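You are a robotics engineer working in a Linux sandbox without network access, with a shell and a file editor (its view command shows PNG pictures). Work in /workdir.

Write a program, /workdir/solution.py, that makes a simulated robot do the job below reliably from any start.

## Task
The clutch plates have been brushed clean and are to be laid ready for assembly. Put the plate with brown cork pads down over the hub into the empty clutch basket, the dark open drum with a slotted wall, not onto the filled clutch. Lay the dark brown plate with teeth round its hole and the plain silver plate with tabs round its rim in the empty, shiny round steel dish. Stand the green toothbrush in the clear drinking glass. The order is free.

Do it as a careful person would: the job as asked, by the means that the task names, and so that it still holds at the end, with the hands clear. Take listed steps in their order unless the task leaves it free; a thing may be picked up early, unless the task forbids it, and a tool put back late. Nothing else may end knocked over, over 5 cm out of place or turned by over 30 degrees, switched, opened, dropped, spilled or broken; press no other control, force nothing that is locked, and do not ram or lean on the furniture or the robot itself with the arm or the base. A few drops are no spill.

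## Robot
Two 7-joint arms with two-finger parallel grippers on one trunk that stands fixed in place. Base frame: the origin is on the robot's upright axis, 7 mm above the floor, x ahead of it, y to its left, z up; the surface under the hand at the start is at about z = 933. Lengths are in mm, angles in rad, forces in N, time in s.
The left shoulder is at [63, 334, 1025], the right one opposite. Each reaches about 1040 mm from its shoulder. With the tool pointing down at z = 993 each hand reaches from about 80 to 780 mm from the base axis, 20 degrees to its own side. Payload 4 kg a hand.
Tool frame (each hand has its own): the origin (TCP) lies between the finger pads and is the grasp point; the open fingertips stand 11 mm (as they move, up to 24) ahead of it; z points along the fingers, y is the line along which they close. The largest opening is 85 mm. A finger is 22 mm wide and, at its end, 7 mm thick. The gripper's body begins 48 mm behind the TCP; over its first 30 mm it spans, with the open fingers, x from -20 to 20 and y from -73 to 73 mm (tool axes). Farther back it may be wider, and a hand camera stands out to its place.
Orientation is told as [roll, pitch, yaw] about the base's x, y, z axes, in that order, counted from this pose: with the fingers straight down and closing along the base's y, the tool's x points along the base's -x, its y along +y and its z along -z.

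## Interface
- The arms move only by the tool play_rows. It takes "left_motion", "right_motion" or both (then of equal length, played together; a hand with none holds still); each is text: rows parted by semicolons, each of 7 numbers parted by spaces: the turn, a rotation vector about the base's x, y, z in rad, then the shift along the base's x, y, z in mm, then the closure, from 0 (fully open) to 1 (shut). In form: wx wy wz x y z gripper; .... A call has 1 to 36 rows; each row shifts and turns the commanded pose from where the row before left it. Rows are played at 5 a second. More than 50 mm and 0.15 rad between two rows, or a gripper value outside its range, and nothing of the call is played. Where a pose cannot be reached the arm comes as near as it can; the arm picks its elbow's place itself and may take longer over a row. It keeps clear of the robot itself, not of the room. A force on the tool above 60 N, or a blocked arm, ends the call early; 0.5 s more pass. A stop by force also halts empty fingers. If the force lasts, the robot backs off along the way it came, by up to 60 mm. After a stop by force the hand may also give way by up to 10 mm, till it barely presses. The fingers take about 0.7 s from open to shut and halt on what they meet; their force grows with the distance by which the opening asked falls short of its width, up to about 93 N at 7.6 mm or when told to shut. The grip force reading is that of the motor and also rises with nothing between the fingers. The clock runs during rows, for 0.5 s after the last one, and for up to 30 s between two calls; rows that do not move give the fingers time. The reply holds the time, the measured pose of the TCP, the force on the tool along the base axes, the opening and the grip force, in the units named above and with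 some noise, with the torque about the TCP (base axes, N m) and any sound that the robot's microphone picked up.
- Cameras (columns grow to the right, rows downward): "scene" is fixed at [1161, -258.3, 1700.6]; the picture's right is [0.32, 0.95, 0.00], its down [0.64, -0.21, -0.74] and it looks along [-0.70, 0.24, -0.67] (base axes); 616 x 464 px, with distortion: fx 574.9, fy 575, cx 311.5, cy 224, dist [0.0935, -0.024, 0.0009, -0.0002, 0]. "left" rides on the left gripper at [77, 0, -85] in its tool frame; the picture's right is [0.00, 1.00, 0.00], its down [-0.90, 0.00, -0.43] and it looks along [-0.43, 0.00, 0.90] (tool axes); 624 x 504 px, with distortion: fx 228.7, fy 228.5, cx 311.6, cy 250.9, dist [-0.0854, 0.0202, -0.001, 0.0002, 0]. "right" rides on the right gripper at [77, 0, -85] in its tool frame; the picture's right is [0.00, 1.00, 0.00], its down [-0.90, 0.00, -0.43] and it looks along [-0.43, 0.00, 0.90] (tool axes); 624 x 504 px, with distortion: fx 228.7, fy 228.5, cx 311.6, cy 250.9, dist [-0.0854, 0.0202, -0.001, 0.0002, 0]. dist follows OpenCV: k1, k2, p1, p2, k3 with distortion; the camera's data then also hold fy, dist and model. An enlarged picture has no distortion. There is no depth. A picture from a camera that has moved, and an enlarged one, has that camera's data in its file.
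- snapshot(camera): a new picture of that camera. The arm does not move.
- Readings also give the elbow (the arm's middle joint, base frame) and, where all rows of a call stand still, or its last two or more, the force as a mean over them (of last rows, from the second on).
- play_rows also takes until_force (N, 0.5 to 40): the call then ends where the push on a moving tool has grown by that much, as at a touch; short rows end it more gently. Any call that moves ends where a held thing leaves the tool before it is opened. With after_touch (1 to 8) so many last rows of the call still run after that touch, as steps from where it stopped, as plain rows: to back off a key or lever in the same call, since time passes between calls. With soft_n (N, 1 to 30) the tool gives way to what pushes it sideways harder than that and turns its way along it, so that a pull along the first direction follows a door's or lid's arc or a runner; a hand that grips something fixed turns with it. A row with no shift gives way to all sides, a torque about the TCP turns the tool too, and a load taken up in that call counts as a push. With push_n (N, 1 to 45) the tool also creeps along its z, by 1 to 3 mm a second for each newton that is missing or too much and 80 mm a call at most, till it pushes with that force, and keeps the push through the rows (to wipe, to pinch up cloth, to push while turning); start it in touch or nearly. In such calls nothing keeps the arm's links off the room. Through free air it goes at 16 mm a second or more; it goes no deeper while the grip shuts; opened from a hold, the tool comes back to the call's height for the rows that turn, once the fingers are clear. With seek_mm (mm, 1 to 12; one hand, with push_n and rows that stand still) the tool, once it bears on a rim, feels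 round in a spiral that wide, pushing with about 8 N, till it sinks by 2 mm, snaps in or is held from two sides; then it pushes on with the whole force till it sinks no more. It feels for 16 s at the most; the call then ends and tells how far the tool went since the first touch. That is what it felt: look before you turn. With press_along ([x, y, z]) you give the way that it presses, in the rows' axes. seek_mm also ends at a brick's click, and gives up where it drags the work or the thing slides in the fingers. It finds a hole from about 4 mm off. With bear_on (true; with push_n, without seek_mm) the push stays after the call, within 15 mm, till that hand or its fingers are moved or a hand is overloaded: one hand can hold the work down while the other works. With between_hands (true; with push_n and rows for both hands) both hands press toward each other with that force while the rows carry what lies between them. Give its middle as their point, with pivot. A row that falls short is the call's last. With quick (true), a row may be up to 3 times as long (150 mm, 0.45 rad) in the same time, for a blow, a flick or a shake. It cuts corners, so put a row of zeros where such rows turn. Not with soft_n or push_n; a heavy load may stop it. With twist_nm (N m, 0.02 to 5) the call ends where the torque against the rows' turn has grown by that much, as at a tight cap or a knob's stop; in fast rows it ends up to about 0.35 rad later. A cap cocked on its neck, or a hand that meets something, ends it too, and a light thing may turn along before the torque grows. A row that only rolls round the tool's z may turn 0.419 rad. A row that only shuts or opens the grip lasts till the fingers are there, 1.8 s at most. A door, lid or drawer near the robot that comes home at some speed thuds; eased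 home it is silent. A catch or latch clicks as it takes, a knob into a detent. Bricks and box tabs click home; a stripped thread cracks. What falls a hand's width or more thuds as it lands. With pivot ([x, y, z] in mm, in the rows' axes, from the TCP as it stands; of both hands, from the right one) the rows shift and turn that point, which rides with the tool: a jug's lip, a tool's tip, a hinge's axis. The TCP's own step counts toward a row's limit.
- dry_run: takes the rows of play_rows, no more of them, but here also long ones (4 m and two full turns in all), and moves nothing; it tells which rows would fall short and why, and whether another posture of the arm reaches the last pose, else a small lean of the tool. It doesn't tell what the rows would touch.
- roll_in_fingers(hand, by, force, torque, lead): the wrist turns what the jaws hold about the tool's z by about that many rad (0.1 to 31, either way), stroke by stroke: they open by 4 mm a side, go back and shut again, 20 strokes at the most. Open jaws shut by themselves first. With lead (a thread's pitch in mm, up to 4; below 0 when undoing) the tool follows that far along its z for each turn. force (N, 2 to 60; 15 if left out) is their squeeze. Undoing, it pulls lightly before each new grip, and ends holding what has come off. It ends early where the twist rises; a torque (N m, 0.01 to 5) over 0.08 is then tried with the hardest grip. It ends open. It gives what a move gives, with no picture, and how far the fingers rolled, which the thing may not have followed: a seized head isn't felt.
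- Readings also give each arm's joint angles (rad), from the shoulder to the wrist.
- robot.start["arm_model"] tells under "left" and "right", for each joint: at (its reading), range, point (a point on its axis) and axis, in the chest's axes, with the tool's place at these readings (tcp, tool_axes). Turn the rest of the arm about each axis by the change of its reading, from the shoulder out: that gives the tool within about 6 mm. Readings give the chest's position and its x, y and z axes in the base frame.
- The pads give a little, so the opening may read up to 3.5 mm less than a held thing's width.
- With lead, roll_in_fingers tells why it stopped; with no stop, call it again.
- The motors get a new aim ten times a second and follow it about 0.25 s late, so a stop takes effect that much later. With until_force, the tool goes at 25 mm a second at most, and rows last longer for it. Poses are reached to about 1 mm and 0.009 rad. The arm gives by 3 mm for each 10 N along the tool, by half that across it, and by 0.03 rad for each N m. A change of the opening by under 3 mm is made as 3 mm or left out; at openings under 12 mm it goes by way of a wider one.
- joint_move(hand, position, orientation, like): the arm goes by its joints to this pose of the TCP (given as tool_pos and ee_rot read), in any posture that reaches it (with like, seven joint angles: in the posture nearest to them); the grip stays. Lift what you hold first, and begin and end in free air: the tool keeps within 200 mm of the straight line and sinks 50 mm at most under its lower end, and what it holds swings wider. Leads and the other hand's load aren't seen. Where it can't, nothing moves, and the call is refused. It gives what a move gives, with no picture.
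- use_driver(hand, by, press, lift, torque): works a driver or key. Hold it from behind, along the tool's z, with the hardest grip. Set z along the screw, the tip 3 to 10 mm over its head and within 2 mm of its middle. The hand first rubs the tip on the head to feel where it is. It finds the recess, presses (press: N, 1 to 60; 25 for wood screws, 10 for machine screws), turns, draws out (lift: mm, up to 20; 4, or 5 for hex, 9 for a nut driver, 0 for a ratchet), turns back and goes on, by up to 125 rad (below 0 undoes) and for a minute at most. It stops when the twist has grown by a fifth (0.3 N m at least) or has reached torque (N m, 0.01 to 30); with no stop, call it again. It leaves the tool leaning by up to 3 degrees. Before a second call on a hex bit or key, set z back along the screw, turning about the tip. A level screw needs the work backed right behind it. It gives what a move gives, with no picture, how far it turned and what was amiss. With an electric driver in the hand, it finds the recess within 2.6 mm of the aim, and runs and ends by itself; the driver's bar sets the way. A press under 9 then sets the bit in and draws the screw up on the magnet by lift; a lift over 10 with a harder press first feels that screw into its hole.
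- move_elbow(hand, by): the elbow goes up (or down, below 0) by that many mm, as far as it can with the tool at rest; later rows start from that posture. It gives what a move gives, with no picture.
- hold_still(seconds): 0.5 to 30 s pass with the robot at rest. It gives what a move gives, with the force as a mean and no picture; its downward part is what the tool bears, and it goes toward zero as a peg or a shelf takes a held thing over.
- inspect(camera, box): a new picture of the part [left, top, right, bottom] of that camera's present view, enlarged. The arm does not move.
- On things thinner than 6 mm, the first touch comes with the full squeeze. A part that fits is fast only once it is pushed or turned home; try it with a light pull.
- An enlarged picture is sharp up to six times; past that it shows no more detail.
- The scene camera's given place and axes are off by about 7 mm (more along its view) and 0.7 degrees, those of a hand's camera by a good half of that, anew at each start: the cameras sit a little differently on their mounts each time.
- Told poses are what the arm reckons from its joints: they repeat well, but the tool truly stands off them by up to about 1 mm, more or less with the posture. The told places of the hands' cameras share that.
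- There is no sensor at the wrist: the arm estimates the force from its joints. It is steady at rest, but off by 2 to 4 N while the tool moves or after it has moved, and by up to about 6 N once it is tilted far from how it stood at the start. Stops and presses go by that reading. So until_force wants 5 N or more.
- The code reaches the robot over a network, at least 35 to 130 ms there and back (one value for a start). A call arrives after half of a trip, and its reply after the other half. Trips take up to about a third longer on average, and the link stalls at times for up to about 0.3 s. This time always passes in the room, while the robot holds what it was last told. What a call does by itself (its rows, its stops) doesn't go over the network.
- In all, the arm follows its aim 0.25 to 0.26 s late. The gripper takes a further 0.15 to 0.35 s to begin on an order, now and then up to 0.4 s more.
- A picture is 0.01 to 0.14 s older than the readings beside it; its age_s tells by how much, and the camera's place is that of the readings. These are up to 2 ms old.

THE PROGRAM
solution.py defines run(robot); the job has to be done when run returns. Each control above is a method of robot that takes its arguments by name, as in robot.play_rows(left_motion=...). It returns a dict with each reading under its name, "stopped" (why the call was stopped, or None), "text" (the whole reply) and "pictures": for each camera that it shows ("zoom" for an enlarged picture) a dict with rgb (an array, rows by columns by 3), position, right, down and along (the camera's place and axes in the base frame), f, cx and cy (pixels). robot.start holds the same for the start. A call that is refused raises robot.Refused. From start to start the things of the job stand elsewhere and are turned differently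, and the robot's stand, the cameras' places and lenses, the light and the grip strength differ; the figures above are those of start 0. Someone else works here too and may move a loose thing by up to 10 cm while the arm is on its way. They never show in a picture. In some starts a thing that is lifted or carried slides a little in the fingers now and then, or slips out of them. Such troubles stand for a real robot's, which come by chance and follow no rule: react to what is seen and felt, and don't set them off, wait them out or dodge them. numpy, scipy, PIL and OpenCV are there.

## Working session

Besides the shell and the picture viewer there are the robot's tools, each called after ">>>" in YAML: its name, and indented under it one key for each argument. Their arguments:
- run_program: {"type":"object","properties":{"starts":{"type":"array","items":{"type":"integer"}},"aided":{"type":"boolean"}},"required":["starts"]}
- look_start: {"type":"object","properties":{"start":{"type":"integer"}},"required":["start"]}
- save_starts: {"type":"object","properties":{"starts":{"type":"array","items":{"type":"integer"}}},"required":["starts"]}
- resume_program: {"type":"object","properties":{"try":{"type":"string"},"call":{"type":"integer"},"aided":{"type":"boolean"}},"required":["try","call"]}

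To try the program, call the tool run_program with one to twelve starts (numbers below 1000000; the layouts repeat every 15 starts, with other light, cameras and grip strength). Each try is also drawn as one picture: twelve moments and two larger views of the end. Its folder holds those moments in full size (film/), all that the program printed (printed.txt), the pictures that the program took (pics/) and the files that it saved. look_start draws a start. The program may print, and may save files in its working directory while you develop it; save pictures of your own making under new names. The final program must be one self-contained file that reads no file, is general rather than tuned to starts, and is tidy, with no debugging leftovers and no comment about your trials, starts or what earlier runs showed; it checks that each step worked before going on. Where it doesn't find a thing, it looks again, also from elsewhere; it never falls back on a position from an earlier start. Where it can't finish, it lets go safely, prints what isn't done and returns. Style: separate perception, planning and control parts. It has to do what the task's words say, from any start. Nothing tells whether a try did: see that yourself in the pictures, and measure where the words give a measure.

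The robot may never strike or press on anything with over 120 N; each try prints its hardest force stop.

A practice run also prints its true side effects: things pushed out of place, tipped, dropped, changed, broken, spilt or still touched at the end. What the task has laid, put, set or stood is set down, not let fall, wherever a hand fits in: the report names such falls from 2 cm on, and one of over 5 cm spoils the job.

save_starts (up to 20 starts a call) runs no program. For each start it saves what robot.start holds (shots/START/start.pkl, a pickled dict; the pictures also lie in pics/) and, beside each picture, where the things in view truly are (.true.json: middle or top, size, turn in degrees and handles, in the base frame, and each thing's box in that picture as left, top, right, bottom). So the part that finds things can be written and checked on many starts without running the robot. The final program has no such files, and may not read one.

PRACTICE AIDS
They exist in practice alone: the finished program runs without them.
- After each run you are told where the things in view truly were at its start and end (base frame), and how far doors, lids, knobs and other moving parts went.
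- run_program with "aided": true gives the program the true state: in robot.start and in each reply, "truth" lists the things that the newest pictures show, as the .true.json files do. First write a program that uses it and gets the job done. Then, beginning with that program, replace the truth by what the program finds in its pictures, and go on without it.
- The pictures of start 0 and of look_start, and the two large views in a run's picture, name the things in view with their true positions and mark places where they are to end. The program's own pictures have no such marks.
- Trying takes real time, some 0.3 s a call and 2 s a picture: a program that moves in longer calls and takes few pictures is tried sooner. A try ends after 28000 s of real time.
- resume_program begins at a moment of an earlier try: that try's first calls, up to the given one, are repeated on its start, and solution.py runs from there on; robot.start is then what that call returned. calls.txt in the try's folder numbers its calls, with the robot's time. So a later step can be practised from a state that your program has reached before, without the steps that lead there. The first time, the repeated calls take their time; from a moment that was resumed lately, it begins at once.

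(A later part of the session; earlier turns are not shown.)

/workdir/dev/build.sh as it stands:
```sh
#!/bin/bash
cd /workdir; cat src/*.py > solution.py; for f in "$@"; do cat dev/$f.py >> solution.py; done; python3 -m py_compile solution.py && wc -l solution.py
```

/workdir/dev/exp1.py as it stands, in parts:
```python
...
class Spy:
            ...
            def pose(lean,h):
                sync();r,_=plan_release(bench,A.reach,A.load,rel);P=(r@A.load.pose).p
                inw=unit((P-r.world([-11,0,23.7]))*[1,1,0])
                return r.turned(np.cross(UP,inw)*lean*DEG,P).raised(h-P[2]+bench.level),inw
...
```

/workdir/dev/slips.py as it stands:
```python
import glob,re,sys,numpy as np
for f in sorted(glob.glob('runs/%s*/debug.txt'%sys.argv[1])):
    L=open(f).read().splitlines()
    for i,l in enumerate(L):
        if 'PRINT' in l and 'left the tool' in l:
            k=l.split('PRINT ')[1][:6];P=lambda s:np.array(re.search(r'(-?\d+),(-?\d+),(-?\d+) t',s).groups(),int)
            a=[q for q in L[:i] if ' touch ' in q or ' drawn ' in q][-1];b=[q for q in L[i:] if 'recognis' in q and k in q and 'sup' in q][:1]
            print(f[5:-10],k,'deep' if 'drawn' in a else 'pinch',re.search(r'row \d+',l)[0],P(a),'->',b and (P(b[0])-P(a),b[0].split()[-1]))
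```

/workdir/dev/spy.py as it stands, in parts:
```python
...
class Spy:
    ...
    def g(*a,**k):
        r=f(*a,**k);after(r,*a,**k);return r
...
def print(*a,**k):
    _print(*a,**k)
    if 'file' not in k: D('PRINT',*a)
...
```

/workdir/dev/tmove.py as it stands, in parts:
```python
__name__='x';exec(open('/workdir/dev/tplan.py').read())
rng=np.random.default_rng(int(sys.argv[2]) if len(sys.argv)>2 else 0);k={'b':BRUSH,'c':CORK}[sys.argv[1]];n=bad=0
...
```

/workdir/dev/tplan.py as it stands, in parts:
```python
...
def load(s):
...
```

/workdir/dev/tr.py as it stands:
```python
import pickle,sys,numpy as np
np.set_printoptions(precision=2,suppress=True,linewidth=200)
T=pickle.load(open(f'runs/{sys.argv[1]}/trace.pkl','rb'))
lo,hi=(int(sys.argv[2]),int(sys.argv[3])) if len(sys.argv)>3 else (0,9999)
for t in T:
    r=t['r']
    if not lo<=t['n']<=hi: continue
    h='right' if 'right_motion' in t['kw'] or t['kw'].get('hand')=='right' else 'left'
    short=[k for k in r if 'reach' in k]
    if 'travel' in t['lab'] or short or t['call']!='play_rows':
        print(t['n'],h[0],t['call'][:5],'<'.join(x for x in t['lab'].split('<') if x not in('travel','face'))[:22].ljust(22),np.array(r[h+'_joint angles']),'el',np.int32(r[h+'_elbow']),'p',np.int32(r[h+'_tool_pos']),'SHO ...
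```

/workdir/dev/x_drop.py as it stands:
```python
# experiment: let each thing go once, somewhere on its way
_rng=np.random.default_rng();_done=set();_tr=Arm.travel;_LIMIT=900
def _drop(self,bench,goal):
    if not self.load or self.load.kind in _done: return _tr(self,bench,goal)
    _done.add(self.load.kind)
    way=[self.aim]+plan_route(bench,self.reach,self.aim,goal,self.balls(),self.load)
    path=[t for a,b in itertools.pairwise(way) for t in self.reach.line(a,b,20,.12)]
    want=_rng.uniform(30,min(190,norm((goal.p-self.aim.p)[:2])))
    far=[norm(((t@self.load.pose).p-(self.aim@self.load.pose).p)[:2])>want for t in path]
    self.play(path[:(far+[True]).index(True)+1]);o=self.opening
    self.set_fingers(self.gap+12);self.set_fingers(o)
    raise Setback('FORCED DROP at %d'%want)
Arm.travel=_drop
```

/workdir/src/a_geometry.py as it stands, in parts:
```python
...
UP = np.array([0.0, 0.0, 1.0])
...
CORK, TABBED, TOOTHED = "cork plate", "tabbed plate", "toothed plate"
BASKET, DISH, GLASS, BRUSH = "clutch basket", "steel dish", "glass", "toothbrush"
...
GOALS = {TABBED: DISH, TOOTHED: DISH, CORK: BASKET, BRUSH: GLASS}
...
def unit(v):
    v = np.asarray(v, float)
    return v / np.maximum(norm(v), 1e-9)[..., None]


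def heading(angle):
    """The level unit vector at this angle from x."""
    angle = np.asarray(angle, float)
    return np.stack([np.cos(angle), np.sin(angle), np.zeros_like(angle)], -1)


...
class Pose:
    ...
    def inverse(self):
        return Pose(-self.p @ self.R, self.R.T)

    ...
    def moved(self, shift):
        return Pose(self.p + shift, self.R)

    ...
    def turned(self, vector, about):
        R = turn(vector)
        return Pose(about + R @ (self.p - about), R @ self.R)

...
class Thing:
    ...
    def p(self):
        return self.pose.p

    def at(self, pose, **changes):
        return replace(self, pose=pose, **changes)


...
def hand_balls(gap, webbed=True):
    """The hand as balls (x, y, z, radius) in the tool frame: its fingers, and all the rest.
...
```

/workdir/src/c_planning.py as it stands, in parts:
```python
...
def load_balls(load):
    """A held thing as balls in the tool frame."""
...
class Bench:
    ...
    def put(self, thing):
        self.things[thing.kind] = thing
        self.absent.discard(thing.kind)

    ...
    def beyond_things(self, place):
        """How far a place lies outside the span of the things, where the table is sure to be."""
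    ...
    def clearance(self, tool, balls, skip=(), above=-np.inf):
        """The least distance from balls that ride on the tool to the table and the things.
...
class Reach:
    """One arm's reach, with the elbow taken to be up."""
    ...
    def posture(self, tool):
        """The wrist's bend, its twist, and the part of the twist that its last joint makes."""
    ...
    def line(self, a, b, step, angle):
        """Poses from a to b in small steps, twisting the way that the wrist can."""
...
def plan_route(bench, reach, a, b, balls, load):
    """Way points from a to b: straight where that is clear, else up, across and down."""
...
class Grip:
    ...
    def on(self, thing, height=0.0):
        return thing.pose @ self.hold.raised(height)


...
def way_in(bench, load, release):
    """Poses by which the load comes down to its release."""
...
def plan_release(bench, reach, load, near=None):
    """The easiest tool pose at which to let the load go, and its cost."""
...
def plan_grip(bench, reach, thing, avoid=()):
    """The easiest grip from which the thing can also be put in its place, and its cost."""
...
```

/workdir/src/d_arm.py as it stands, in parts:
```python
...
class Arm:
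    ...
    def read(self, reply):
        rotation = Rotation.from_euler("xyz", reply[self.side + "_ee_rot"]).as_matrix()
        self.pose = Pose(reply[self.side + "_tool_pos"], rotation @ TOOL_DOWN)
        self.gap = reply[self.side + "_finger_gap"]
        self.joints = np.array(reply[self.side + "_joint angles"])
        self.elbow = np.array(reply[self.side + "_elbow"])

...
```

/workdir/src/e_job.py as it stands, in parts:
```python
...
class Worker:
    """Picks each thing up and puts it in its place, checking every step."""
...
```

>>> resume_program:
  try: "020_start21"
  call: 170
  aided: true

```text
start 21: the program ran to its end; ended at 457 s after 115 calls; force stops 0; side effects: none; picture: runs/025_start21/film.png
truly, at the start (base frame, mm): cork-lined clutch plate middle [830.0, 246.0, 943.0], turned 6.0 degrees; clutch basket top [495.0, 167.0, 944.0], turned -88.0 degrees; toothed clutch plate middle [432.0, -35.0, 987.0], turned -88.0 degrees; steel parts dish middle [656.0, 133.0, 962.0], turned -88.0 degrees; tabbed clutch plate middle [429.0, 336.0, 992.0], turned -88.0 degrees; green toothbrush middle [300.0, 337.0, 948.0], turned -91.0 degrees; tumbler middle [441.0, -204.0, 987.0], turned -60.0 degrees; wood offcut middle [432.0, -35.0, 964.0], turned 2.0 degrees; wood offcut middle [458.0, 346.0, 966.0], turned -88.0 degrees; empty clutch basket middle [495.0, 167.0, 966.0], turned -88.0 degrees; hardwood board middle [688.0, -74.0, 947.0], turned -88.0 degrees; red rag middle [710.0, -44.0, 958.0], its own corners [[573.0, -11.0, 953.0], [652.0, -139.0, 954.0], [830.0, -118.0, 952.0], [721.0, 56.0, 953.0]], 54% lying open
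truly, at the end (base frame, mm): cork-lined clutch plate middle [831.0, 246.0, 943.0], turned 6.0 degrees; clutch basket top [495.0, 167.0, 944.0], turned -88.0 degrees; toothed clutch plate middle [653.0, 129.0, 957.0], turned -130.0 degrees; steel parts dish middle [656.0, 133.0, 962.0], turned -88.0 degrees; tabbed clutch plate middle [660.0, 133.0, 956.0], turned -49.0 degrees; green toothbrush middle [300.0, 337.0, 948.0], turned -91.0 degrees; tumbler middle [441.0, -204.0, 987.0], turned -60.0 degrees; wood offcut middle [458.0, 347.0, 966.0], turned -88.0 degrees; oiling brush middle [538.0, -497.0, 949.0], turned 92.0 degrees
truly, parts that move: idle screw of the near carburettor turns from 0 (shut) to 720 (open) degrees: 0 at the start, 0 to 0 on the way, 0 at the end
start 223.9 [2.54, -1.4, 1.34, 1.09, 1.2, 1.14, 0.46] [ 406  557 1101] [0. 0. 0.] 0.000 [0.98, 0.63, 1.47]
up 226.7 [2.6, -1.25, 1.29, 0.88, 1.1, 1.3, 0.5] [ 406  525 1164] [-0.2  1.1 -0.2] 0.002 [1.17, 0.52, 1.26]
['play', 'play', 'move', 'play', 'play', 'play', 'move', 'join', 'play', 'play'] 249.2 [1.21, 0.4, 0.18, 1.27, 0.51, 1.66, -1.87] [ 123  178 1411] [-0.4 -0.5  0.1] 0.005 [1.7, -1.35, -1.92]
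['play', 'play', 'play'] 255.3 [-0.58, 0.44, -0.42, 1.25, -0.42, 1.62, 1.8] [ 203  431 1407] [ 0.2 -0.2  0.2] 0.005 [1.7, 1.35, 1.92]
['play', 'play'] 259.3 [-0.51, -0.22, -0.34, 1.62, -0.1, 1.54, 0.15] [ -25  289 1435] [-0.9 -1.1  0.5] 0.005 [1.53, -0.0, -0.0]
['play', 'play', 'move'] 265.2 [-1.45, -0.27, -2.53, 1.3, 0.23, 1.54, -1.37] [  30  217 1429] [0. 0. 0.] 0.000 [1.6, -1.18, -1.58]
['play', 'play', 'join', 'play', 'play'] 279.2 [-0.49, 0.34, -0.73, 1.44, -0.39, 1.47, 1.66] [ 178  401 1422] [0.3 0.9 0.7] 0.006 [1.57, 1.25, 1.85]
['play', 'play', 'play', 'play', 'move'] 288.3 [-0.39, -0.12, -1.49, 1.77, 0.38, 1.74, -2.17] [   3  318 1442] [0. 0. 0.] 0.000 [1.81, -1.93, -2.36]
['play', 'play', 'play', 'move', 'play', 'move'] 300.2 [-0.28, -0.09, 1.0, 1.82, -0.39, 1.78, 2.29] [  28  329 1444] [0. 0. 0.] 0.000 [1.81, 1.93, 2.36]
['play', 'play'] 304.3 [0.18, 0.32, 0.11, 1.39, -0.06, 0.83, 0.05] [ 190  311 1425] [-0.1 -0.7  0.1] 0.006 [0.82, -0.0, -0.0]
['play', 'play'] 309.4 [0.99, 0.47, -0.31, 1.19, 0.22, 0.9, -0.13] [ 168  177 1402] [-0.6  0.3 -0.7] 0.007 [0.89, -0.0, -0.0]
['play', 'play', 'move'] 317.3 [-0.08, -0.28, 0.76, 1.93, -0.43, 1.38, 1.58] [ -51  327 1431] [0. 0. 0.] 0.000 [1.53, 1.24, 1.84]
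['play', 'play'] 320.8 [-0.18, -0.13, -0.48, 1.87, -0.15, 0.78, 0.15] [   2  326 1442] [-0.  -0.1  0. ] 0.005 [0.77, 0.0, 0.0]
rest 457.0 [-0.64, 0.0, 0.33, 1.3, -0.0, 1.83, 0.02] [  60  337 1446] [-1.1  0.4  0.1] 0.003 [1.83, -0.0, 0.0]
```

```bash
cd /workdir && cat > dev/js.py <<'EOF'
import pickle,sys,glob,numpy as np,collections
np.set_printoptions(precision=2,suppress=True,linewidth=200)
for run in sorted(sum([glob.glob('runs/%s_*'%a) for a in sys.argv[1:]],[])):
    T=pickle.load(open(f'{run}/trace.pkl','rb'));T=T[12:] if 'resume' in sys.argv else T
    Q=np.array([t['r']['left_joint angles'] for t in T]);E=np.array([t['r']['left_elbow'] for t in T]);c=collections.Counter(t['call'] for t in T)
    print(run[5:],'max|q|',abs(Q).max(0),'j6min %.2f'%Q[:,5].min(),'elz',int(E[:,2].min()),'elbow',c['move_elbow'],'joint',c['joint_move'],'short',[t['n'] for t in T if t['call']=='play_rows' and any('reach' in k for k in t['r'])],'right',sum('right_motion' in t['kw'] for t in T))
EOF
python3 dev/js.py 025 resume; python3 dev/tr.py 025_start21 | grep -B2 joint | cut -c1-125
```

```text
025_start21 max|q| [2.66 0.82 2.54 2.24 0.97 1.92 2.29] j6min 0.39 elz 1316 elbow 10 joint 2 short [] right 0
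8 l play_ go_in_stages<unwind    [ 2.41 -0.41  1.23  1.32  0.42  1.94 -0.53] el [ 189  432 1411] p [ 329  177 1218]  
9 l move_ go_in_stages<unwind    [ 2.17 -0.19  1.39  1.32  0.2   1.85 -0.22] el [ 110  384 1439] p [ 329  177 1218] SHORT 
10 l joint unwind<run             [ 0.51  0.35 -0.    0.88  0.    1.92  0.  ] el [ 188  265 1419] p [ 443  113 1217]  
--
21 l play_ go_in_stages<unwind    [-1.53 -0.13 -2.54  1.3   0.12  1.67 -0.65] el [  40  273 1442] p [ 253   17 1188]  
22 l play_ go_in_stages<unwind    [-1.58 -0.03 -2.48  1.28 -0.02  1.83  0.09] el [  43  312 1445] p [ 227   69 1218]  
23 l joint unwind<run             [ 0.98  0.35 -0.02  0.87  0.01  1.92 -0.  ] el [ 145  212 1420] p [ 297  -40 1217]  
--
102 l play_ go_in_stages<unwind    [-2.32 -0.39 -2.25  1.34 -0.63  1.61  1.22] el [ 161  199 1412] p [ 459  104 1109]  
103 l play_ go_in_stages<unwind    [-1.71 -0.07 -2.06  1.26 -0.06  1.84  0.14] el [  49  293 1444] p [ 331  177 1218]  
104 l joint unwind<run             [ 0.5   0.35 -0.02  0.87  0.01  1.92 -0.01] el [ 189  265 1418] p [ 443  112 1217]  
```

```bash
cd /workdir && cat dev/tmove.py; cat > dev/troute2.py <<'EOF'
__name__='x';exec(open('/workdir/dev/tplan.py').read())
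rg=np.random.default_rng(int(sys.argv[1]));n=0;tt=[];H={k:[] for k in GOALS};right=0
for rep_ in range(int(sys.argv[2])):
  for s in range(15):
    st,b=load(s);RR={h:Reach(st,h) for h in('left','right')}
    if rep_ or int(sys.argv[1]):
        for k in (BRUSH,CORK,GLASS):
            for _ in range(20):
                t=b.things[k];t=t.at(t.pose.moved(heading(rg.uniform(0,7))*rg.uniform(30,100)))
                if k!=GLASS: t=t.at(t.pose.turned(UP*rg.uniform(0,7),t.p))
                bl=load_balls(t.at(Pose(np.zeros(3)))) if k!=GLASS else np.array([[0,0,40,40.]])
                if t.p[0]>290 and b.clearance(t.pose,bl,[k],b.level)>15: b.put(t);break
    for k in GOALS:
        t=b.things[k];r={h:plan_grip(b,RR[h],t) for h in RR};h=min(r,key=lambda h:r[h][1]+2*(h=='right'));g,c=r[h];R=RR[h];right+=h=='right'
        if g is None: print(s,k,'NOGRIP');continue
        if g.edge is not None: t=t.at(t.pose.moved(g.edge-14*unit(g.edge)))
        ld=t.at(g.hold.inverse());b.absent.add(k);rel,_=plan_release(b,R,ld);a=g.on(t,10);t0=time.process_time()
        r=plan_route(b,R,a,way_in(b,ld,rel)[0],np.vstack([*hand_balls(20),load_balls(ld)]),ld);tt.append(time.process_time()-t0)
        P=[q for u,v in itertools.pairwise([a]+r) for q in R.line(u,v,28,.14)];Q=np.array([R.posture(q) for q in P]);n+=1
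        out=max(b.beyond_things((q@ld.pose).p) for q in P);hi=max((q@ld.pose).p[2] for q in P)-b.level;H[k].append(hi)
        if Q[:,0].max()>1.93 or Q[:,0].min()<.25 or abs(Q[:,2]).max()>2.9 or out>30 or h=='right': print(s,k,h,'cost %.1f bend %.2f-%.2f j7 %.2f out %d hi %d'%(c,Q[:,0].min(),Q[:,0].max(),abs(Q[:,2]).max(),out,hi))
        b.put(t.at(rel@ld.pose))
print(n,'routes; right',right,'cpu %.1f %.1f'%(np.mean(tt),max(tt)),{k[:6]:np.int32(np.percentile(v,[50,100])).tolist() for k,v in H.items()})
EOF
(OMP_NUM_THREADS=1 python3 dev/troute2.py 0 2 > /tmp/r0.txt &  OMP_NUM_THREADS=1 python3 dev/troute2.py 1 2 > /tmp/r1.txt; wait); cat /tmp/r0.txt /tmp/r1.txt
```

```text
__name__='x';exec(open('/workdir/dev/tplan.py').read())
rng=np.random.default_rng(int(sys.argv[2]) if len(sys.argv)>2 else 0);k={'b':BRUSH,'c':CORK}[sys.argv[1]];n=bad=0
for s in range(15):
    st,b=load(s);R={h:Reach(st,h) for h in('left','right')};t0=b.things[k]
    for q in (TABBED,TOOTHED): b.things[q]=b.things[q].at(b.things[DISH].pose.raised(15))
    if k==BRUSH: b.things[CORK]=b.things[CORK].at(b.things[BASKET].pose.raised(3))
    for i in range(8):
        while 1:
            t=t0.at(t0.pose.moved(heading(rng.uniform(0,6.28))*rng.uniform(30,100)))
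            cl=b.clearance(t.pose,load_balls(t.at(Pose([0,0,0]))),[k],b.level+1)
            if cl>4: break
        b.things[k]=t;r=plan(b,R,k);n+=1
        if 'NONE' in r or float(r.split()[1])>(7 if k==BRUSH else 15): bad+='NONE' in r;print(s,t.p.round(0),int(t.pose.yaw/DEG),'cl %d'%cl,r)
print(n,bad)
0 toothbrush left cost 1.6 bend 0.79-1.51 j7 2.21 out 42 hi 194
1 cork plate left cost 10.6 bend 0.20-1.24 j7 1.91 out 0 hi 72
1 toothbrush left cost 1.7 bend 0.50-1.40 j7 1.36 out 42 hi 194
2 toothbrush left cost 4.1 bend 0.57-1.90 j7 1.20 out 45 hi 192
3 toothbrush left cost 0.7 bend 1.05-1.57 j7 0.76 out 42 hi 194
4 toothbrush left cost 1.6 bend 0.86-1.36 j7 2.24 out 42 hi 194
5 toothbrush left cost 0.9 bend 0.77-1.61 j7 0.82 out 42 hi 194
6 cork plate left cost 10.8 bend 0.24-1.31 j7 2.01 out 0 hi 71
6 toothbrush left cost 1.0 bend 0.96-1.69 j7 0.83 out 42 hi 194
7 toothbrush left cost 1.1 bend 0.79-1.85 j7 1.87 out 42 hi 194
8 toothbrush left cost 2.1 bend 0.71-1.06 j7 2.59 out 42 hi 194
9 toothbrush left cost 1.4 bend 0.65-1.53 j7 1.06 out 42 hi 194
10 toothbrush left cost 1.4 bend 0.65-1.39 j7 1.50 out 42 hi 194
11 toothbrush left cost 0.7 bend 0.78-1.69 j7 0.90 out 42 hi 194
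12 toothbrush left cost 3.9 bend 0.83-1.97 j7 0.77 out 45 hi 192
13 toothbrush left cost 1.5 bend 0.47-1.35 j7 1.32 out 42 hi 194
14 toothbrush left cost 1.5 bend 0.75-1.44 j7 1.91 out 42 hi 194
0 toothbrush left cost 2.5 bend 0.73-1.35 j7 2.75 out 42 hi 194
2 toothbrush left cost 0.8 bend 0.79-1.75 j7 0.69 out 42 hi 194
3 toothbrush left cost 0.4 bend 1.01-1.83 j7 0.69 out 42 hi 194
4 toothbrush left cost 1.1 bend 0.83-1.44 j7 1.73 out 42 hi 194
5 toothbrush left cost 1.3 bend 0.99-1.50 j7 1.42 out 42 hi 194
6 toothbrush left cost 0.6 bend 1.02-1.85 j7 0.81 out 42 hi 194
7 toothbrush left cost 1.0 bend 0.76-1.62 j7 0.53 out 42 hi 194
8 toothbrush left cost 0.9 bend 0.74-1.63 j7 0.59 out 42 hi 194
10 toothbrush left cost 1.6 bend 0.65-1.40 j7 1.81 out 42 hi 194
11 toothbrush left cost 0.8 bend 0.85-1.69 j7 0.89 out 42 hi 194
12 toothbrush left cost 0.9 bend 0.80-1.74 j7 0.93 out 42 hi 194
13 toothbrush left cost 3.6 bend 0.50-1.50 j7 2.87 out 45 hi 192
14 toothbrush left cost 1.1 bend 0.58-1.44 j7 0.93 out 42 hi 194
120 routes; right 0 cpu 0.4 0.5 {'tabbed': [72, 72], 'toothe': [67, 68], 'cork p': [72, 83], 'toothb': [194, 205]}
0 toothbrush left cost 2.3 bend 0.67-1.35 j7 2.59 out 42 hi 194
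1 toothbrush left cost 2.1 bend 0.53-1.36 j7 2.24 out 42 hi 194
2 toothbrush left cost 0.7 bend 0.72-1.97 j7 0.66 out 42 hi 194
3 toothbrush right cost 1.6 bend 1.30-1.61 j7 1.78 out 14 hi 194
4 toothbrush left cost 0.7 bend 0.66-1.52 j7 0.70 out 42 hi 194
5 toothbrush left cost 0.9 bend 0.88-1.55 j7 1.23 out 42 hi 194
6 toothbrush left cost 2.5 bend 1.11-1.41 j7 2.55 out 42 hi 194
7 toothbrush left cost 1.0 bend 0.68-1.84 j7 0.50 out 42 hi 194
8 toothbrush left cost 0.7 bend 0.75-1.45 j7 1.02 out 42 hi 194
9 toothbrush left cost 1.4 bend 0.78-1.37 j7 1.81 out 42 hi 194
10 toothbrush left cost 1.9 bend 0.72-1.40 j7 2.35 out 42 hi 194
11 toothbrush left cost 1.9 bend 0.79-1.75 j7 1.93 out 42 hi 194
12 toothbrush left cost 1.2 bend 0.68-1.83 j7 0.52 out 42 hi 194
13 toothbrush left cost 0.9 bend 0.71-1.59 j7 0.60 out 42 hi 194
14 toothbrush left cost 0.6 bend 0.78-1.53 j7 0.84 out 42 hi 194
0 toothbrush left cost 0.7 bend 0.69-1.73 j7 0.95 out 42 hi 194
2 toothbrush left cost 0.8 bend 0.73-1.75 j7 0.79 out 42 hi 194
3 toothbrush left cost 0.6 bend 1.00-1.77 j7 0.50 out 42 hi 194
4 toothbrush left cost 0.8 bend 0.72-1.53 j7 0.60 out 42 hi 194
5 toothbrush left cost 0.7 bend 0.90-1.67 j7 1.12 out 42 hi 194
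6 toothbrush left cost 0.7 bend 1.02-1.80 j7 0.92 out 42 hi 194
7 toothbrush left cost 0.8 bend 0.73-1.52 j7 1.19 out 42 hi 194
8 toothbrush left cost 2.3 bend 0.75-1.15 j7 2.42 out 42 hi 194
9 toothbrush left cost 1.6 bend 0.49-1.43 j7 0.87 out 42 hi 194
10 toothbrush left cost 1.0 bend 0.71-1.77 j7 0.13 out 42 hi 194
11 toothbrush left cost 2.4 bend 0.93-1.70 j7 2.88 out 42 hi 194
12 cork plate left cost 10.6 bend 0.22-1.35 j7 1.91 out 0 hi 72
12 toothbrush right cost 0.7 bend 1.11-1.69 j7 1.20 out 7 hi 194
13 toothbrush left cost 2.0 bend 0.49-1.32 j7 1.88 out 42 hi 194
14 toothbrush left cost 0.6 bend 0.69-1.66 j7 0.61 out 42 hi 194
120 routes; right 2 cpu 0.4 0.5 {'tabbed': [72, 72], 'toothe': [67, 68], 'cork p': [70, 72], 'toothb': [194, 205]}
```

```bash
cd /workdir && cat dev/x_hang.py; cat > dev/x_brush.py <<'EOF'
_wa=Worker.work_at
Worker.work_at=lambda s,k,n:_wa(s,k,n) if k==BRUSH else None
EOF
sed -i 's/min(190,norm/min(400,norm/' dev/x_drop.py; dev/build.sh spy x_drop x_brush
```

```text
# experiment: cork first, released off its slots; then the brush
GOALS_ORDER=[CORK]
_rng=np.random.default_rng()
_lu=Worker.line_up
def _bad(self,release):
    _lu(self,release);a=_rng.choice([-1,1])*_rng.uniform(9,28);D('FORCED twist %.0f'%a)
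    self.arm.move(self.arm.aim.turned(UP*a*DEG,self.bench.things[BASKET].p),step=4);Worker.line_up=_lu
Worker.line_up=_bad
_wa=Worker.work_at
Worker.work_at=lambda s,k,n:_wa(s,k,n) if k in GOALS_ORDER else None
_LIMIT=260
1930 solution.py
```

>>> run_program:
  starts: [0,4,6,8,9,10,13,14]
  aided: true

```text
start 0: the program ran to its end; ended at 260 s after 160 calls; force stops 0; side effects: none; picture: runs/026_start0/film.png
truly, at the start (base frame, mm): cork-lined clutch plate middle [695.0, 202.0, 935.0], turned 35.0 degrees; clutch basket top [562.0, 66.0, 936.0], turned -94.0 degrees; toothed clutch plate middle [477.0, -128.0, 979.0], turned -94.0 degrees; steel parts dish middle [718.0, 15.0, 954.0], turned -94.0 degrees; tabbed clutch plate middle [515.0, 242.0, 984.0], turned -94.0 degrees; green toothbrush middle [382.0, 206.0, 940.0], turned 118.0 degrees; tumbler middle [475.0, -292.0, 979.0], turned 57.0 degrees; wood offcut middle [477.0, -128.0, 955.0], turned -4.0 degrees; wood offcut middle [545.0, 248.0, 958.0], turned -94.0 degrees; empty clutch basket middle [562.0, 66.0, 958.0], turned -94.0 degrees
truly, at the end (base frame, mm): cork-lined clutch plate middle [695.0, 202.0, 935.0], turned 35.0 degrees; clutch basket top [562.0, 66.0, 936.0], turned -94.0 degrees; toothed clutch plate middle [477.0, -128.0, 979.0], turned -94.0 degrees; steel parts dish middle [718.0, 15.0, 954.0], turned -94.0 degrees; tabbed clutch plate middle [515.0, 242.0, 984.0], turned -94.0 degrees; green toothbrush middle [478.0, -319.0, 1025.0], turned -84.0 degrees; tumbler middle [475.0, -292.0, 979.0], turned 57.0 degrees; oiling brush middle [531.0, -598.0, 940.0], turned 86.0 degrees
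toothbrush: the toothbrush has moved
toothbrush: FORCED DROP at 234
toothbrush: the toothbrush has moved
Done.

start 4: the program ran to its end; ended at 901 s after 272 calls; force stops 0; side effects: toothbrush on the floor; picture: runs/026_start4/film.png
truly, at the start (base frame, mm): cork-lined clutch plate middle [691.0, 406.0, 937.0], turned -99.0 degrees; clutch basket top [574.0, 170.0, 938.0], turned -87.0 degrees; toothed clutch plate middle [515.0, -33.0, 981.0], turned -87.0 degrees; steel parts dish middle [736.0, 139.0, 956.0], turned -87.0 degrees; tabbed clutch plate middle [505.0, 338.0, 986.0], turned -87.0 degrees; green toothbrush middle [342.0, 70.0, 943.0], turned 105.0 degrees; tumbler middle [516.0, -210.0, 981.0], turned -164.0 degrees; wood offcut middle [515.0, -33.0, 958.0], turned 3.0 degrees; empty clutch basket middle [574.0, 170.0, 961.0], turned -87.0 degrees; hardwood board middle [772.0, -67.0, 941.0], turned -87.0 degrees; red rag middle [793.0, -36.0, 952.0], its own corners [[656.0, -7.0, 948.0], [737.0, -133.0, 948.0], [914.0, -108.0, 945.0], [803.0, 63.0, 943.0]], 54% lying open
truly, at the end (base frame, mm): cork-lined clutch plate middle [691.0, 406.0, 937.0], turned -99.0 degrees; clutch basket top [574.0, 170.0, 938.0], turned -87.0 degrees; toothed clutch plate middle [515.0, -33.0, 981.0], turned -87.0 degrees; steel parts dish middle [736.0, 139.0, 956.0], turned -87.0 degrees; tabbed clutch plate middle [505.0, 338.0, 986.0], turned -87.0 degrees; green toothbrush middle [363.0, 40.0, 2.0], turned -150.0 degrees; tumbler middle [516.0, -210.0, 981.0], turned -164.0 degrees; empty clutch basket middle [574.0, 170.0, 961.0], turned -87.0 degrees; wood offcut middle [515.0, -33.0, 958.0], turned 3.0 degrees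; wood offcut middle [534.0, 348.0, 960.0], turned -87.0 degrees
truly, parts that move: idle screw of the near carburettor turns from 0 (shut) to 720 (open) degrees: 0 at the start, 0 to 0 on the way, 0 at the end
toothbrush: FORCED DROP at 153
toothbrush: the toothbrush was not found
toothbrush: the toothbrush was not found
toothbrush: the toothbrush was not found
TIME LIMIT

start 6: the program ran to its end; ended at 185 s after 131 calls; force stops 0; side effects: none; picture: runs/026_start6/film.png
truly, at the start (base frame, mm): cork-lined clutch plate middle [830.0, 246.0, 943.0], turned 6.0 degrees; clutch basket top [495.0, 167.0, 944.0], turned -88.0 degrees; toothed clutch plate middle [432.0, -35.0, 987.0], turned -88.0 degrees; steel parts dish middle [656.0, 133.0, 962.0], turned -88.0 degrees; tabbed clutch plate middle [429.0, 336.0, 992.0], turned -88.0 degrees; green toothbrush middle [300.0, 337.0, 948.0], turned -91.0 degrees; tumbler middle [441.0, -204.0, 987.0], turned -60.0 degrees; wood offcut middle [432.0, -35.0, 964.0], turned 2.0 degrees; empty clutch basket middle [495.0, 167.0, 966.0], turned -88.0 degrees; wood offcut middle [459.0, 346.0, 966.0], turned -88.0 degrees; hardwood board middle [688.0, -75.0, 947.0], turned -88.0 degrees; red rag middle [710.0, -44.0, 958.0], its own corners [[573.0, -11.0, 953.0], [652.0, -139.0, 954.0], [830.0, -118.0, 952.0], [721.0, 55.0, 953.0]], 54% lying open
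truly, at the end (base frame, mm): cork-lined clutch plate middle [830.0, 246.0, 943.0], turned 6.0 degrees; clutch basket top [495.0, 167.0, 944.0], turned -88.0 degrees; toothed clutch plate middle [432.0, -35.0, 987.0], turned -88.0 degrees; steel parts dish middle [656.0, 133.0, 962.0], turned -88.0 degrees; tabbed clutch plate middle [429.0, 336.0, 992.0], turned -88.0 degrees; green toothbrush middle [449.0, -230.0, 1033.0], turned -74.0 degrees; tumbler middle [441.0, -204.0, 987.0], turned -60.0 degrees; oiling brush middle [537.0, -497.0, 949.0], turned 92.0 degrees; wood offcut middle [459.0, 346.0, 966.0], turned -88.0 degrees
truly, parts that move: idle screw of the near carburettor turns from 0 (shut) to 720 (open) degrees: 0 at the start, 0 to 0 on the way, 0 at the end
toothbrush: FORCED DROP at 37
Done.

start 8: the program ran to its end; ended at 212 s after 131 calls; force stops 0; side effects: none; picture: runs/026_start8/film.png
truly, at the start (base frame, mm): cork-lined clutch plate middle [764.0, 306.0, 939.0], turned -127.0 degrees; clutch basket top [549.0, 148.0, 941.0], turned -88.0 degrees; toothed clutch plate middle [486.0, -55.0, 983.0], turned -88.0 degrees; steel parts dish middle [710.0, 114.0, 959.0], turned -88.0 degrees; tabbed clutch plate middle [483.0, 317.0, 988.0], turned -88.0 degrees; green toothbrush middle [416.0, 104.0, 945.0], turned 123.0 degrees; tumbler middle [460.0, -360.0, 984.0], turned -53.0 degrees; wood offcut middle [486.0, -55.0, 960.0], turned 2.0 degrees; empty clutch basket middle [549.0, 148.0, 963.0], turned -88.0 degrees
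truly, at the end (base frame, mm): cork-lined clutch plate middle [764.0, 306.0, 939.0], turned -127.0 degrees; clutch basket top [549.0, 148.0, 941.0], turned -88.0 degrees; toothed clutch plate middle [486.0, -55.0, 983.0], turned -88.0 degrees; steel parts dish middle [710.0, 114.0, 959.0], turned -88.0 degrees; tabbed clutch plate middle [483.0, 317.0, 988.0], turned -88.0 degrees; green toothbrush middle [460.0, -387.0, 1030.0], turned -92.0 degrees; tumbler middle [460.0, -360.0, 984.0], turned -53.0 degrees
toothbrush: FORCED DROP at 163
Done.

start 9: the program ran to its end; ended at 901 s after 240 calls; force stops 0; side effects: toothbrush on the floor; picture: runs/026_start9/film.png
truly, at the start (base frame, mm): cork-lined clutch plate middle [665.0, 225.0, 941.0], turned 157.0 degrees; clutch basket top [532.0, 65.0, 942.0], turned -89.0 degrees; toothed clutch plate middle [464.0, -136.0, 985.0], turned -89.0 degrees; steel parts dish middle [693.0, 26.0, 960.0], turned -89.0 degrees; tabbed clutch plate middle [471.0, 236.0, 990.0], turned -89.0 degrees; green toothbrush middle [304.0, -36.0, 946.0], turned -77.0 degrees; tumbler middle [383.0, -430.0, 985.0], turned -41.0 degrees; wood offcut middle [464.0, -136.0, 962.0], turned 1.0 degrees; wood offcut middle [501.0, 245.0, 964.0], turned -89.0 degrees; empty clutch basket middle [532.0, 65.0, 965.0], turned -89.0 degrees
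truly, at the end (base frame, mm): cork-lined clutch plate middle [665.0, 225.0, 941.0], turned 157.0 degrees; clutch basket top [532.0, 65.0, 942.0], turned -89.0 degrees; toothed clutch plate middle [464.0, -136.0, 985.0], turned -89.0 degrees; steel parts dish middle [693.0, 26.0, 960.0], turned -89.0 degrees; tabbed clutch plate middle [471.0, 236.0, 990.0], turned -89.0 degrees; green toothbrush middle [156.0, -454.0, 6.0], turned 119.0 degrees; tumbler middle [383.0, -431.0, 985.0], turned -41.0 degrees; wood offcut middle [501.0, 245.0, 964.0], turned -89.0 degrees; oiling brush middle [557.0, -600.0, 947.0], turned 91.0 degrees; empty clutch basket middle [532.0, 65.0, 965.0], turned -89.0 degrees
truly, parts that move: idle screw of the near carburettor turns from 0 (shut) to 720 (open) degrees: 0 at the start, 0 to 0 on the way, 0 at the end; idle screw of the far carburettor turns from 0 (shut) to 720 (open) degrees: 0 at the start, 0 to 0 on the way, 0 at the end
toothbrush: FORCED DROP at 277
toothbrush: the toothbrush was not found
toothbrush: the toothbrush was not found
toothbrush: the toothbrush was not found
TIME LIMIT

start 10: the program ran to its end; ended at 238 s after 159 calls; force stops 0; side effects: none; picture: runs/026_start10/film.png
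truly, at the start (base frame, mm): cork-lined clutch plate middle [762.0, 183.0, 944.0], turned -64.0 degrees; clutch basket top [569.0, 64.0, 945.0], turned -95.0 degrees; toothed clutch plate middle [484.0, -130.0, 988.0], turned -95.0 degrees; steel parts dish middle [726.0, 11.0, 963.0], turned -95.0 degrees; tabbed clutch plate middle [523.0, 239.0, 993.0], turned -95.0 degrees; green toothbrush middle [419.0, 172.0, 949.0], turned 63.0 degrees; tumbler middle [498.0, -383.0, 988.0], turned 148.0 degrees; wood offcut middle [484.0, -130.0, 965.0], turned -5.0 degrees; empty clutch basket middle [569.0, 64.0, 967.0], turned -95.0 degrees
truly, at the end (base frame, mm): cork-lined clutch plate middle [762.0, 183.0, 944.0], turned -64.0 degrees; clutch basket top [569.0, 64.0, 945.0], turned -95.0 degrees; toothed clutch plate middle [484.0, -130.0, 988.0], turned -95.0 degrees; steel parts dish middle [726.0, 11.0, 963.0], turned -95.0 degrees; tabbed clutch plate middle [523.0, 239.0, 993.0], turned -95.0 degrees; green toothbrush middle [516.0, -403.0, 1034.0], turned -46.0 degrees; tumbler middle [498.0, -383.0, 988.0], turned 147.0 degrees; oiling brush middle [535.0, -600.0, 950.0], turned 85.0 degrees
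toothbrush: FORCED DROP at 381
Done.

start 13: the program ran to its end; ended at 250 s after 162 calls; force stops 0; side effects: none; picture: runs/026_start13/film.png
truly, at the start (base frame, mm): cork-lined clutch plate middle [741.0, 270.0, 938.0], turned 135.0 degrees; clutch basket top [535.0, 121.0, 939.0], turned -87.0 degrees; toothed clutch plate middle [474.0, -82.0, 982.0], turned -87.0 degrees; steel parts dish middle [696.0, 88.0, 957.0], turned -87.0 degrees; tabbed clutch plate middle [467.0, 289.0, 987.0], turned -87.0 degrees; green toothbrush middle [355.0, 227.0, 944.0], turned -100.0 degrees; tumbler middle [514.0, -385.0, 982.0], turned 88.0 degrees; wood offcut middle [474.0, -82.0, 959.0], turned 3.0 degrees; wood offcut middle [497.0, 299.0, 961.0], turned -87.0 degrees; empty clutch basket middle [535.0, 121.0, 962.0], turned -87.0 degrees
truly, at the end (base frame, mm): cork-lined clutch plate middle [741.0, 270.0, 938.0], turned 135.0 degrees; clutch basket top [535.0, 121.0, 939.0], turned -87.0 degrees; toothed clutch plate middle [474.0, -81.0, 982.0], turned -87.0 degrees; steel parts dish middle [696.0, 88.0, 957.0], turned -87.0 degrees; tabbed clutch plate middle [467.0, 289.0, 987.0], turned -87.0 degrees; green toothbrush middle [527.0, -410.0, 1029.0], turned -60.0 degrees; tumbler middle [514.0, -385.0, 982.0], turned 88.0 degrees; oiling brush middle [584.0, -543.0, 944.0], turned 93.0 degrees
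toothbrush: FORCED DROP at 399
Done.

start 14: the program ran to its end; ended at 238 s after 144 calls; force stops 0; side effects: none; picture: runs/026_start14/film.png
truly, at the start (base frame, mm): cork-lined clutch plate middle [783.0, 331.0, 943.0], turned -158.0 degrees; clutch basket top [588.0, 115.0, 944.0], turned -85.0 degrees; toothed clutch plate middle [536.0, -91.0, 987.0], turned -85.0 degrees; steel parts dish middle [751.0, 89.0, 962.0], turned -85.0 degrees; tabbed clutch plate middle [513.0, 280.0, 992.0], turned -85.0 degrees; green toothbrush middle [411.0, 141.0, 948.0], turned 100.0 degrees; tumbler middle [548.0, -326.0, 987.0], turned -41.0 degrees; wood offcut middle [536.0, -91.0, 963.0], turned 5.0 degrees; wood offcut middle [543.0, 291.0, 966.0], turned -85.0 degrees; empty clutch basket middle [588.0, 115.0, 967.0], turned -85.0 degrees
truly, at the end (base frame, mm): cork-lined clutch plate middle [783.0, 331.0, 943.0], turned -158.0 degrees; clutch basket top [588.0, 115.0, 944.0], turned -85.0 degrees; toothed clutch plate middle [536.0, -91.0, 987.0], turned -85.0 degrees; steel parts dish middle [751.0, 89.0, 962.0], turned -85.0 degrees; tabbed clutch plate middle [513.0, 280.0, 992.0], turned -85.0 degrees; green toothbrush middle [556.0, -353.0, 1033.0], turned -74.0 degrees; tumbler middle [548.0, -327.0, 987.0], turned -41.0 degrees
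toothbrush: FORCED DROP at 74
toothbrush: the toothbrush has moved
Done.
```

```bash
cd /workdir && python3 dev/js.py 026; for s in 0 6 8 10 13 14; do echo == $s; sed -n '/FORCED/,$p' runs/026_start$s/debug.txt | grep -v "glass\|goal" | cut -c1-135 | head -9; done; python3 dev/slips.py '0[012]*' | tail -40
```

```text
026_start0 max|q| [1.76 0.9  1.21 2.1  0.78 1.86 2.67] j6min 0.39 elz 1286 elbow 3 joint 0 short [] right 5
026_start10 max|q| [1.64 1.   0.83 2.06 0.98 1.87 2.32] j6min 0.56 elz 1255 elbow 6 joint 0 short [] right 49
026_start13 max|q| [1.55 0.73 1.12 2.16 1.18 1.85 2.56] j6min 0.80 elz 1333 elbow 5 joint 1 short [] right 48
026_start14 max|q| [1.67 0.94 0.93 2.05 0.97 1.94 2.64] j6min 0.27 elz 1277 elbow 2 joint 0 short [] right 5
026_start4 max|q| [1.42 1.19 1.04 2.14 1.08 1.84 2.46] j6min 0.48 elz 1177 elbow 4 joint 0 short [] right 5
026_start6 max|q| [1.47 0.64 1.09 2.29 1.13 1.86 2.67] j6min 0.72 elz 1364 elbow 4 joint 0 short [] right 5
026_start8 max|q| [1.66 0.93 1.16 2.18 1.04 1.92 2.58] j6min 0.40 elz 1275 elbow 3 joint 0 short [] right 5
026_start9 max|q| [1.28 0.85 0.83 2.12 1.17 1.86 2.55] j6min 0.44 elz 1305 elbow 1 joint 0 short [] right 11
== 0
140.5 #87 PRINT toothbrush: FORCED DROP at 234
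142.2 #88 let go toothb 462,-113,935 t0 s1.010 E -3.2,4.9,-42.7 y-2 T1
147.8 #94   recognis [sight] NONE toothb 462,-113,935 t0 s1.010 E -3.2,4.9,-42.7 y-2 T1
149.8 #97   recognis [scan] sup 0.92 vis 1.00 toothb 464,-118,983 t0 s1.010 E -1.7,-0.1,5.6 y0 T1
167.4 #99   recognis [sight] sup 0.96 vis 1.00 toothb 465,-118,983 t0 s1.010 E -0.7,-0.4,5.6 y0 T1
178.6 #106   ! move_elbow None [('left hand out of reach, approached as far as the a', 'row 1')]
178.6 #107   bar3d 3 toothb 465,-118,980 t0 s1.010 E -0.6,-0.5,2.6 y0 T1 [978.0, 995.0]
188.2 #111   recognis [look_again] sup 1.00 vis 0.72 toothb 464,-118,980 t0 s1.010 E -1.8,-0.3,2.6 y0 T1
190.8 #113   recognis [look_again] NONE toothb 464,-118,980 t0 s1.010 E -1.8,-0.3,2.6 y0 T1
== 6
102.9 #75 PRINT toothbrush: FORCED DROP at 37
104.5 #76 let go toothb 309,303,940 t0 s1.018 E 1.1,2.7,-0.4 y-1 T0
112.9 #83   recognis [sight] sup 0.96 vis 1.00 toothb 308,302,940 t0 s1.018 E 0.4,1.6,-0.4 y-0 T0
121.0 #89   ! move_elbow None [('left hand out of reach, approached as far as the a', 'row 1')]
125.1 #91   ! move_elbow None [('left hand out of reach, approached as far as the a', 'row 1')]
127.2 #93   bar3d 3 toothb 308,302,942 t0 s1.018 E 0.5,1.6,1.1 y-0 T0 [941.0, 956.0]
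136.0 #97   recognis [look_again] sup 0.95 vis 1.00 toothb 307,300,942 t0 s1.018 E -0.2,-0.9,1.1 y-1 T0
138.5 #99   recognis [look_again] sup 0.95 vis 1.00 toothb 307,301,942 t0 s1.018 E -0.2,0.5,1.1 y-1 T0
150.9 #109  touch left pitch 25 toothb 307,303,940 t0 s1.034 E -0.1,2.4,-0.3 y-1 T0
== 8
115.3 #79 PRINT toothbrush: FORCED DROP at 163
116.9 #80 let go toothb 441,-68,938 t0 s1.007 E 5.0,127.9,0.5 y27 T0
124.2 #86   recognis [sight] NONE toothb 441,-68,938 t0 s1.007 E 5.0,127.9,0.5 y27 T0
126.3 #89   recognis [scan] sup 0.99 vis 1.00 toothb 435,-196,937 t0 s1.007 E -1.1,-0.5,-0.1 y0 T0
143.9 #91   recognis [sight] sup 0.96 vis 1.00 toothb 435,-196,937 t0 s1.007 E -1.1,-0.5,-0.1 y0 T0
152.8 #96   ! move_elbow None [('left hand out of reach, approached as far as the a', 'row 1')]
152.8 #97   bar3d 3 toothb 435,-196,937 t0 s1.007 E -1.1,-0.5,-0.1 y0 T0 [938.0, 952.0]
163.7 #101   recognis [look_again] sup 0.99 vis 1.00 toothb 436,-196,937 t0 s1.007 E -0.5,-0.1,-0.1 y0 T0
166.3 #103   recognis [look_again] sup 0.99 vis 1.00 toothb 437,-195,937 t0 s1.007 E 0.8,0.6,-0.1 y0 T0
== 10
115.9 #77 PRINT toothbrush: FORCED DROP at 381
117.6 #78 let go toothb 471,-210,944 t0 s1.008 E -4.3,8.3,2.6 y5 T0
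121.2 #83   recognis [sight] sup 0.97 vis 1.00 toothb 476,-219,944 t0 s1.008 E 0.8,-0.2,2.6 y0 T0
132.8 #90   ! move_elbow None [('left hand out of reach, approached as far as the a', 'row 1')]
132.8 #91   bar3d 3 toothb 476,-219,942 t0 s1.008 E 0.7,-0.2,0.8 y0 T0 [942.0, 957.0]
151.5 #100   recognis [sight] sup 0.94 vis 1.00 clutch 569,68,945 t0 s0.938 E 0.9,4.7,3.8 y0 T0
154.7 #102   recognis [sight] sup 0.87 vis 1.00 clutch 571,64,947 t0 s0.938 E 2.7,1.0,5.8 y0 T0
157.5 #104   recognis [sight] sup 0.90 vis 1.00 clutch 573,65,945 t0 s0.938 E 4.8,1.2,3.8 y0 T0
162.2 #106   ! move_elbow None [('right hand out of reach, approached as far as the ', 'row 1')]
== 13
116.0 #79 PRINT toothbrush: FORCED DROP at 399
117.5 #80 let go toothb 466,-171,937 t0 s1.008 E 29.6,3.4,-33.6 y13 T92
121.2 #85   recognis [sight] sup 0.85 vis 1.00 toothb 438,-156,937 t0 s1.008 E 1.6,18.0,-33.6 y4 T92
129.9 #92   bar3d 3 toothb 439,-174,967 t18 s1.008 E 2.8,0.5,-3.3 y1 T92 [936.0, 1009.0]
149.4 #101   recognis [sight] sup 0.96 vis 1.00 clutch 534,122,938 t0 s0.986 E -0.2,1.7,2.3 y-0 T0
151.7 #103   recognis [sight] sup 0.92 vis 1.00 clutch 535,121,938 t0 s0.986 E 0.5,0.8,2.6 y0 T0
154.8 #105   recognis [sight] sup 0.94 vis 1.00 clutch 535,122,938 t0 s0.986 E 0.7,1.7,2.7 y-0 T0
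159.7 #107   ! move_elbow None [('right hand out of reach, approached as far as the ', 'row 1')]
159.7 #108   recognis [sight] sup 0.88 vis 1.00 clutch 534,121,938 t0 s0.986 E -0.1,0.7,2.9 y0 T0
== 14
107.3 #72 PRINT toothbrush: FORCED DROP at 74
108.8 #73 let go toothb 433,65,940 t0 s1.012 E -0.5,-2.3,-0.3 y1 T0
118.9 #80   recognis [sight] sup 0.96 vis 1.00 toothb 433,66,940 t0 s1.012 E -0.4,-1.6,-0.3 y0 T0
129.0 #87   bar3d 3 toothb 433,66,942 t0 s1.012 E -0.4,-1.6,1.2 y0 T0 [941.0, 955.0]
140.9 #91   recognis [look_again] sup 0.94 vis 1.00 toothb 433,66,942 t0 s1.012 E -0.4,-1.6,1.2 y0 T0
143.3 #93   recognis [look_again] NONE toothb 433,66,942 t0 s1.012 E -1.4,93.4,1.2 y0 T0
143.3 #93 PRINT toothbrush: the toothbrush has moved
153.4 #100   recognis [sight] NONE toothb 433,66,942 t0 s1.012 E -1.4,93.4,1.2 y0 T0
155.4 #103   recognis [scan] sup 0.95 vis 1.00 toothb 433,-27,942 t0 s1.012 E -1.2,-0.9,1.2 y0 T0Traceback (most recent call last):
  File "/workdir/dev/slips.py", line 8, in <module>
    print(f[5:-10],k,'deep' if 'drawn' in a else 'pinch',re.search(r'row \d+',l)[0],P(a),'->',b and (P(b[0])-P(a),b[0].split()[-1]))
                                                                                    ~^^^
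  File "/workdir/dev/slips.py", line 6, in <lambda>
    k=l.split('PRINT ')[1][:6];P=lambda s:np.array(re.search(r'(-?\d+),(-?\d+),(-?\d+) t',s).groups(),int)
                                                   ^^^^^^^^^^^^^^^^^^^^^^^^^^^^^^^^^^^^^^^^^^^^^^^^
AttributeError: 'NoneType' object has no attribute 'groups'
```

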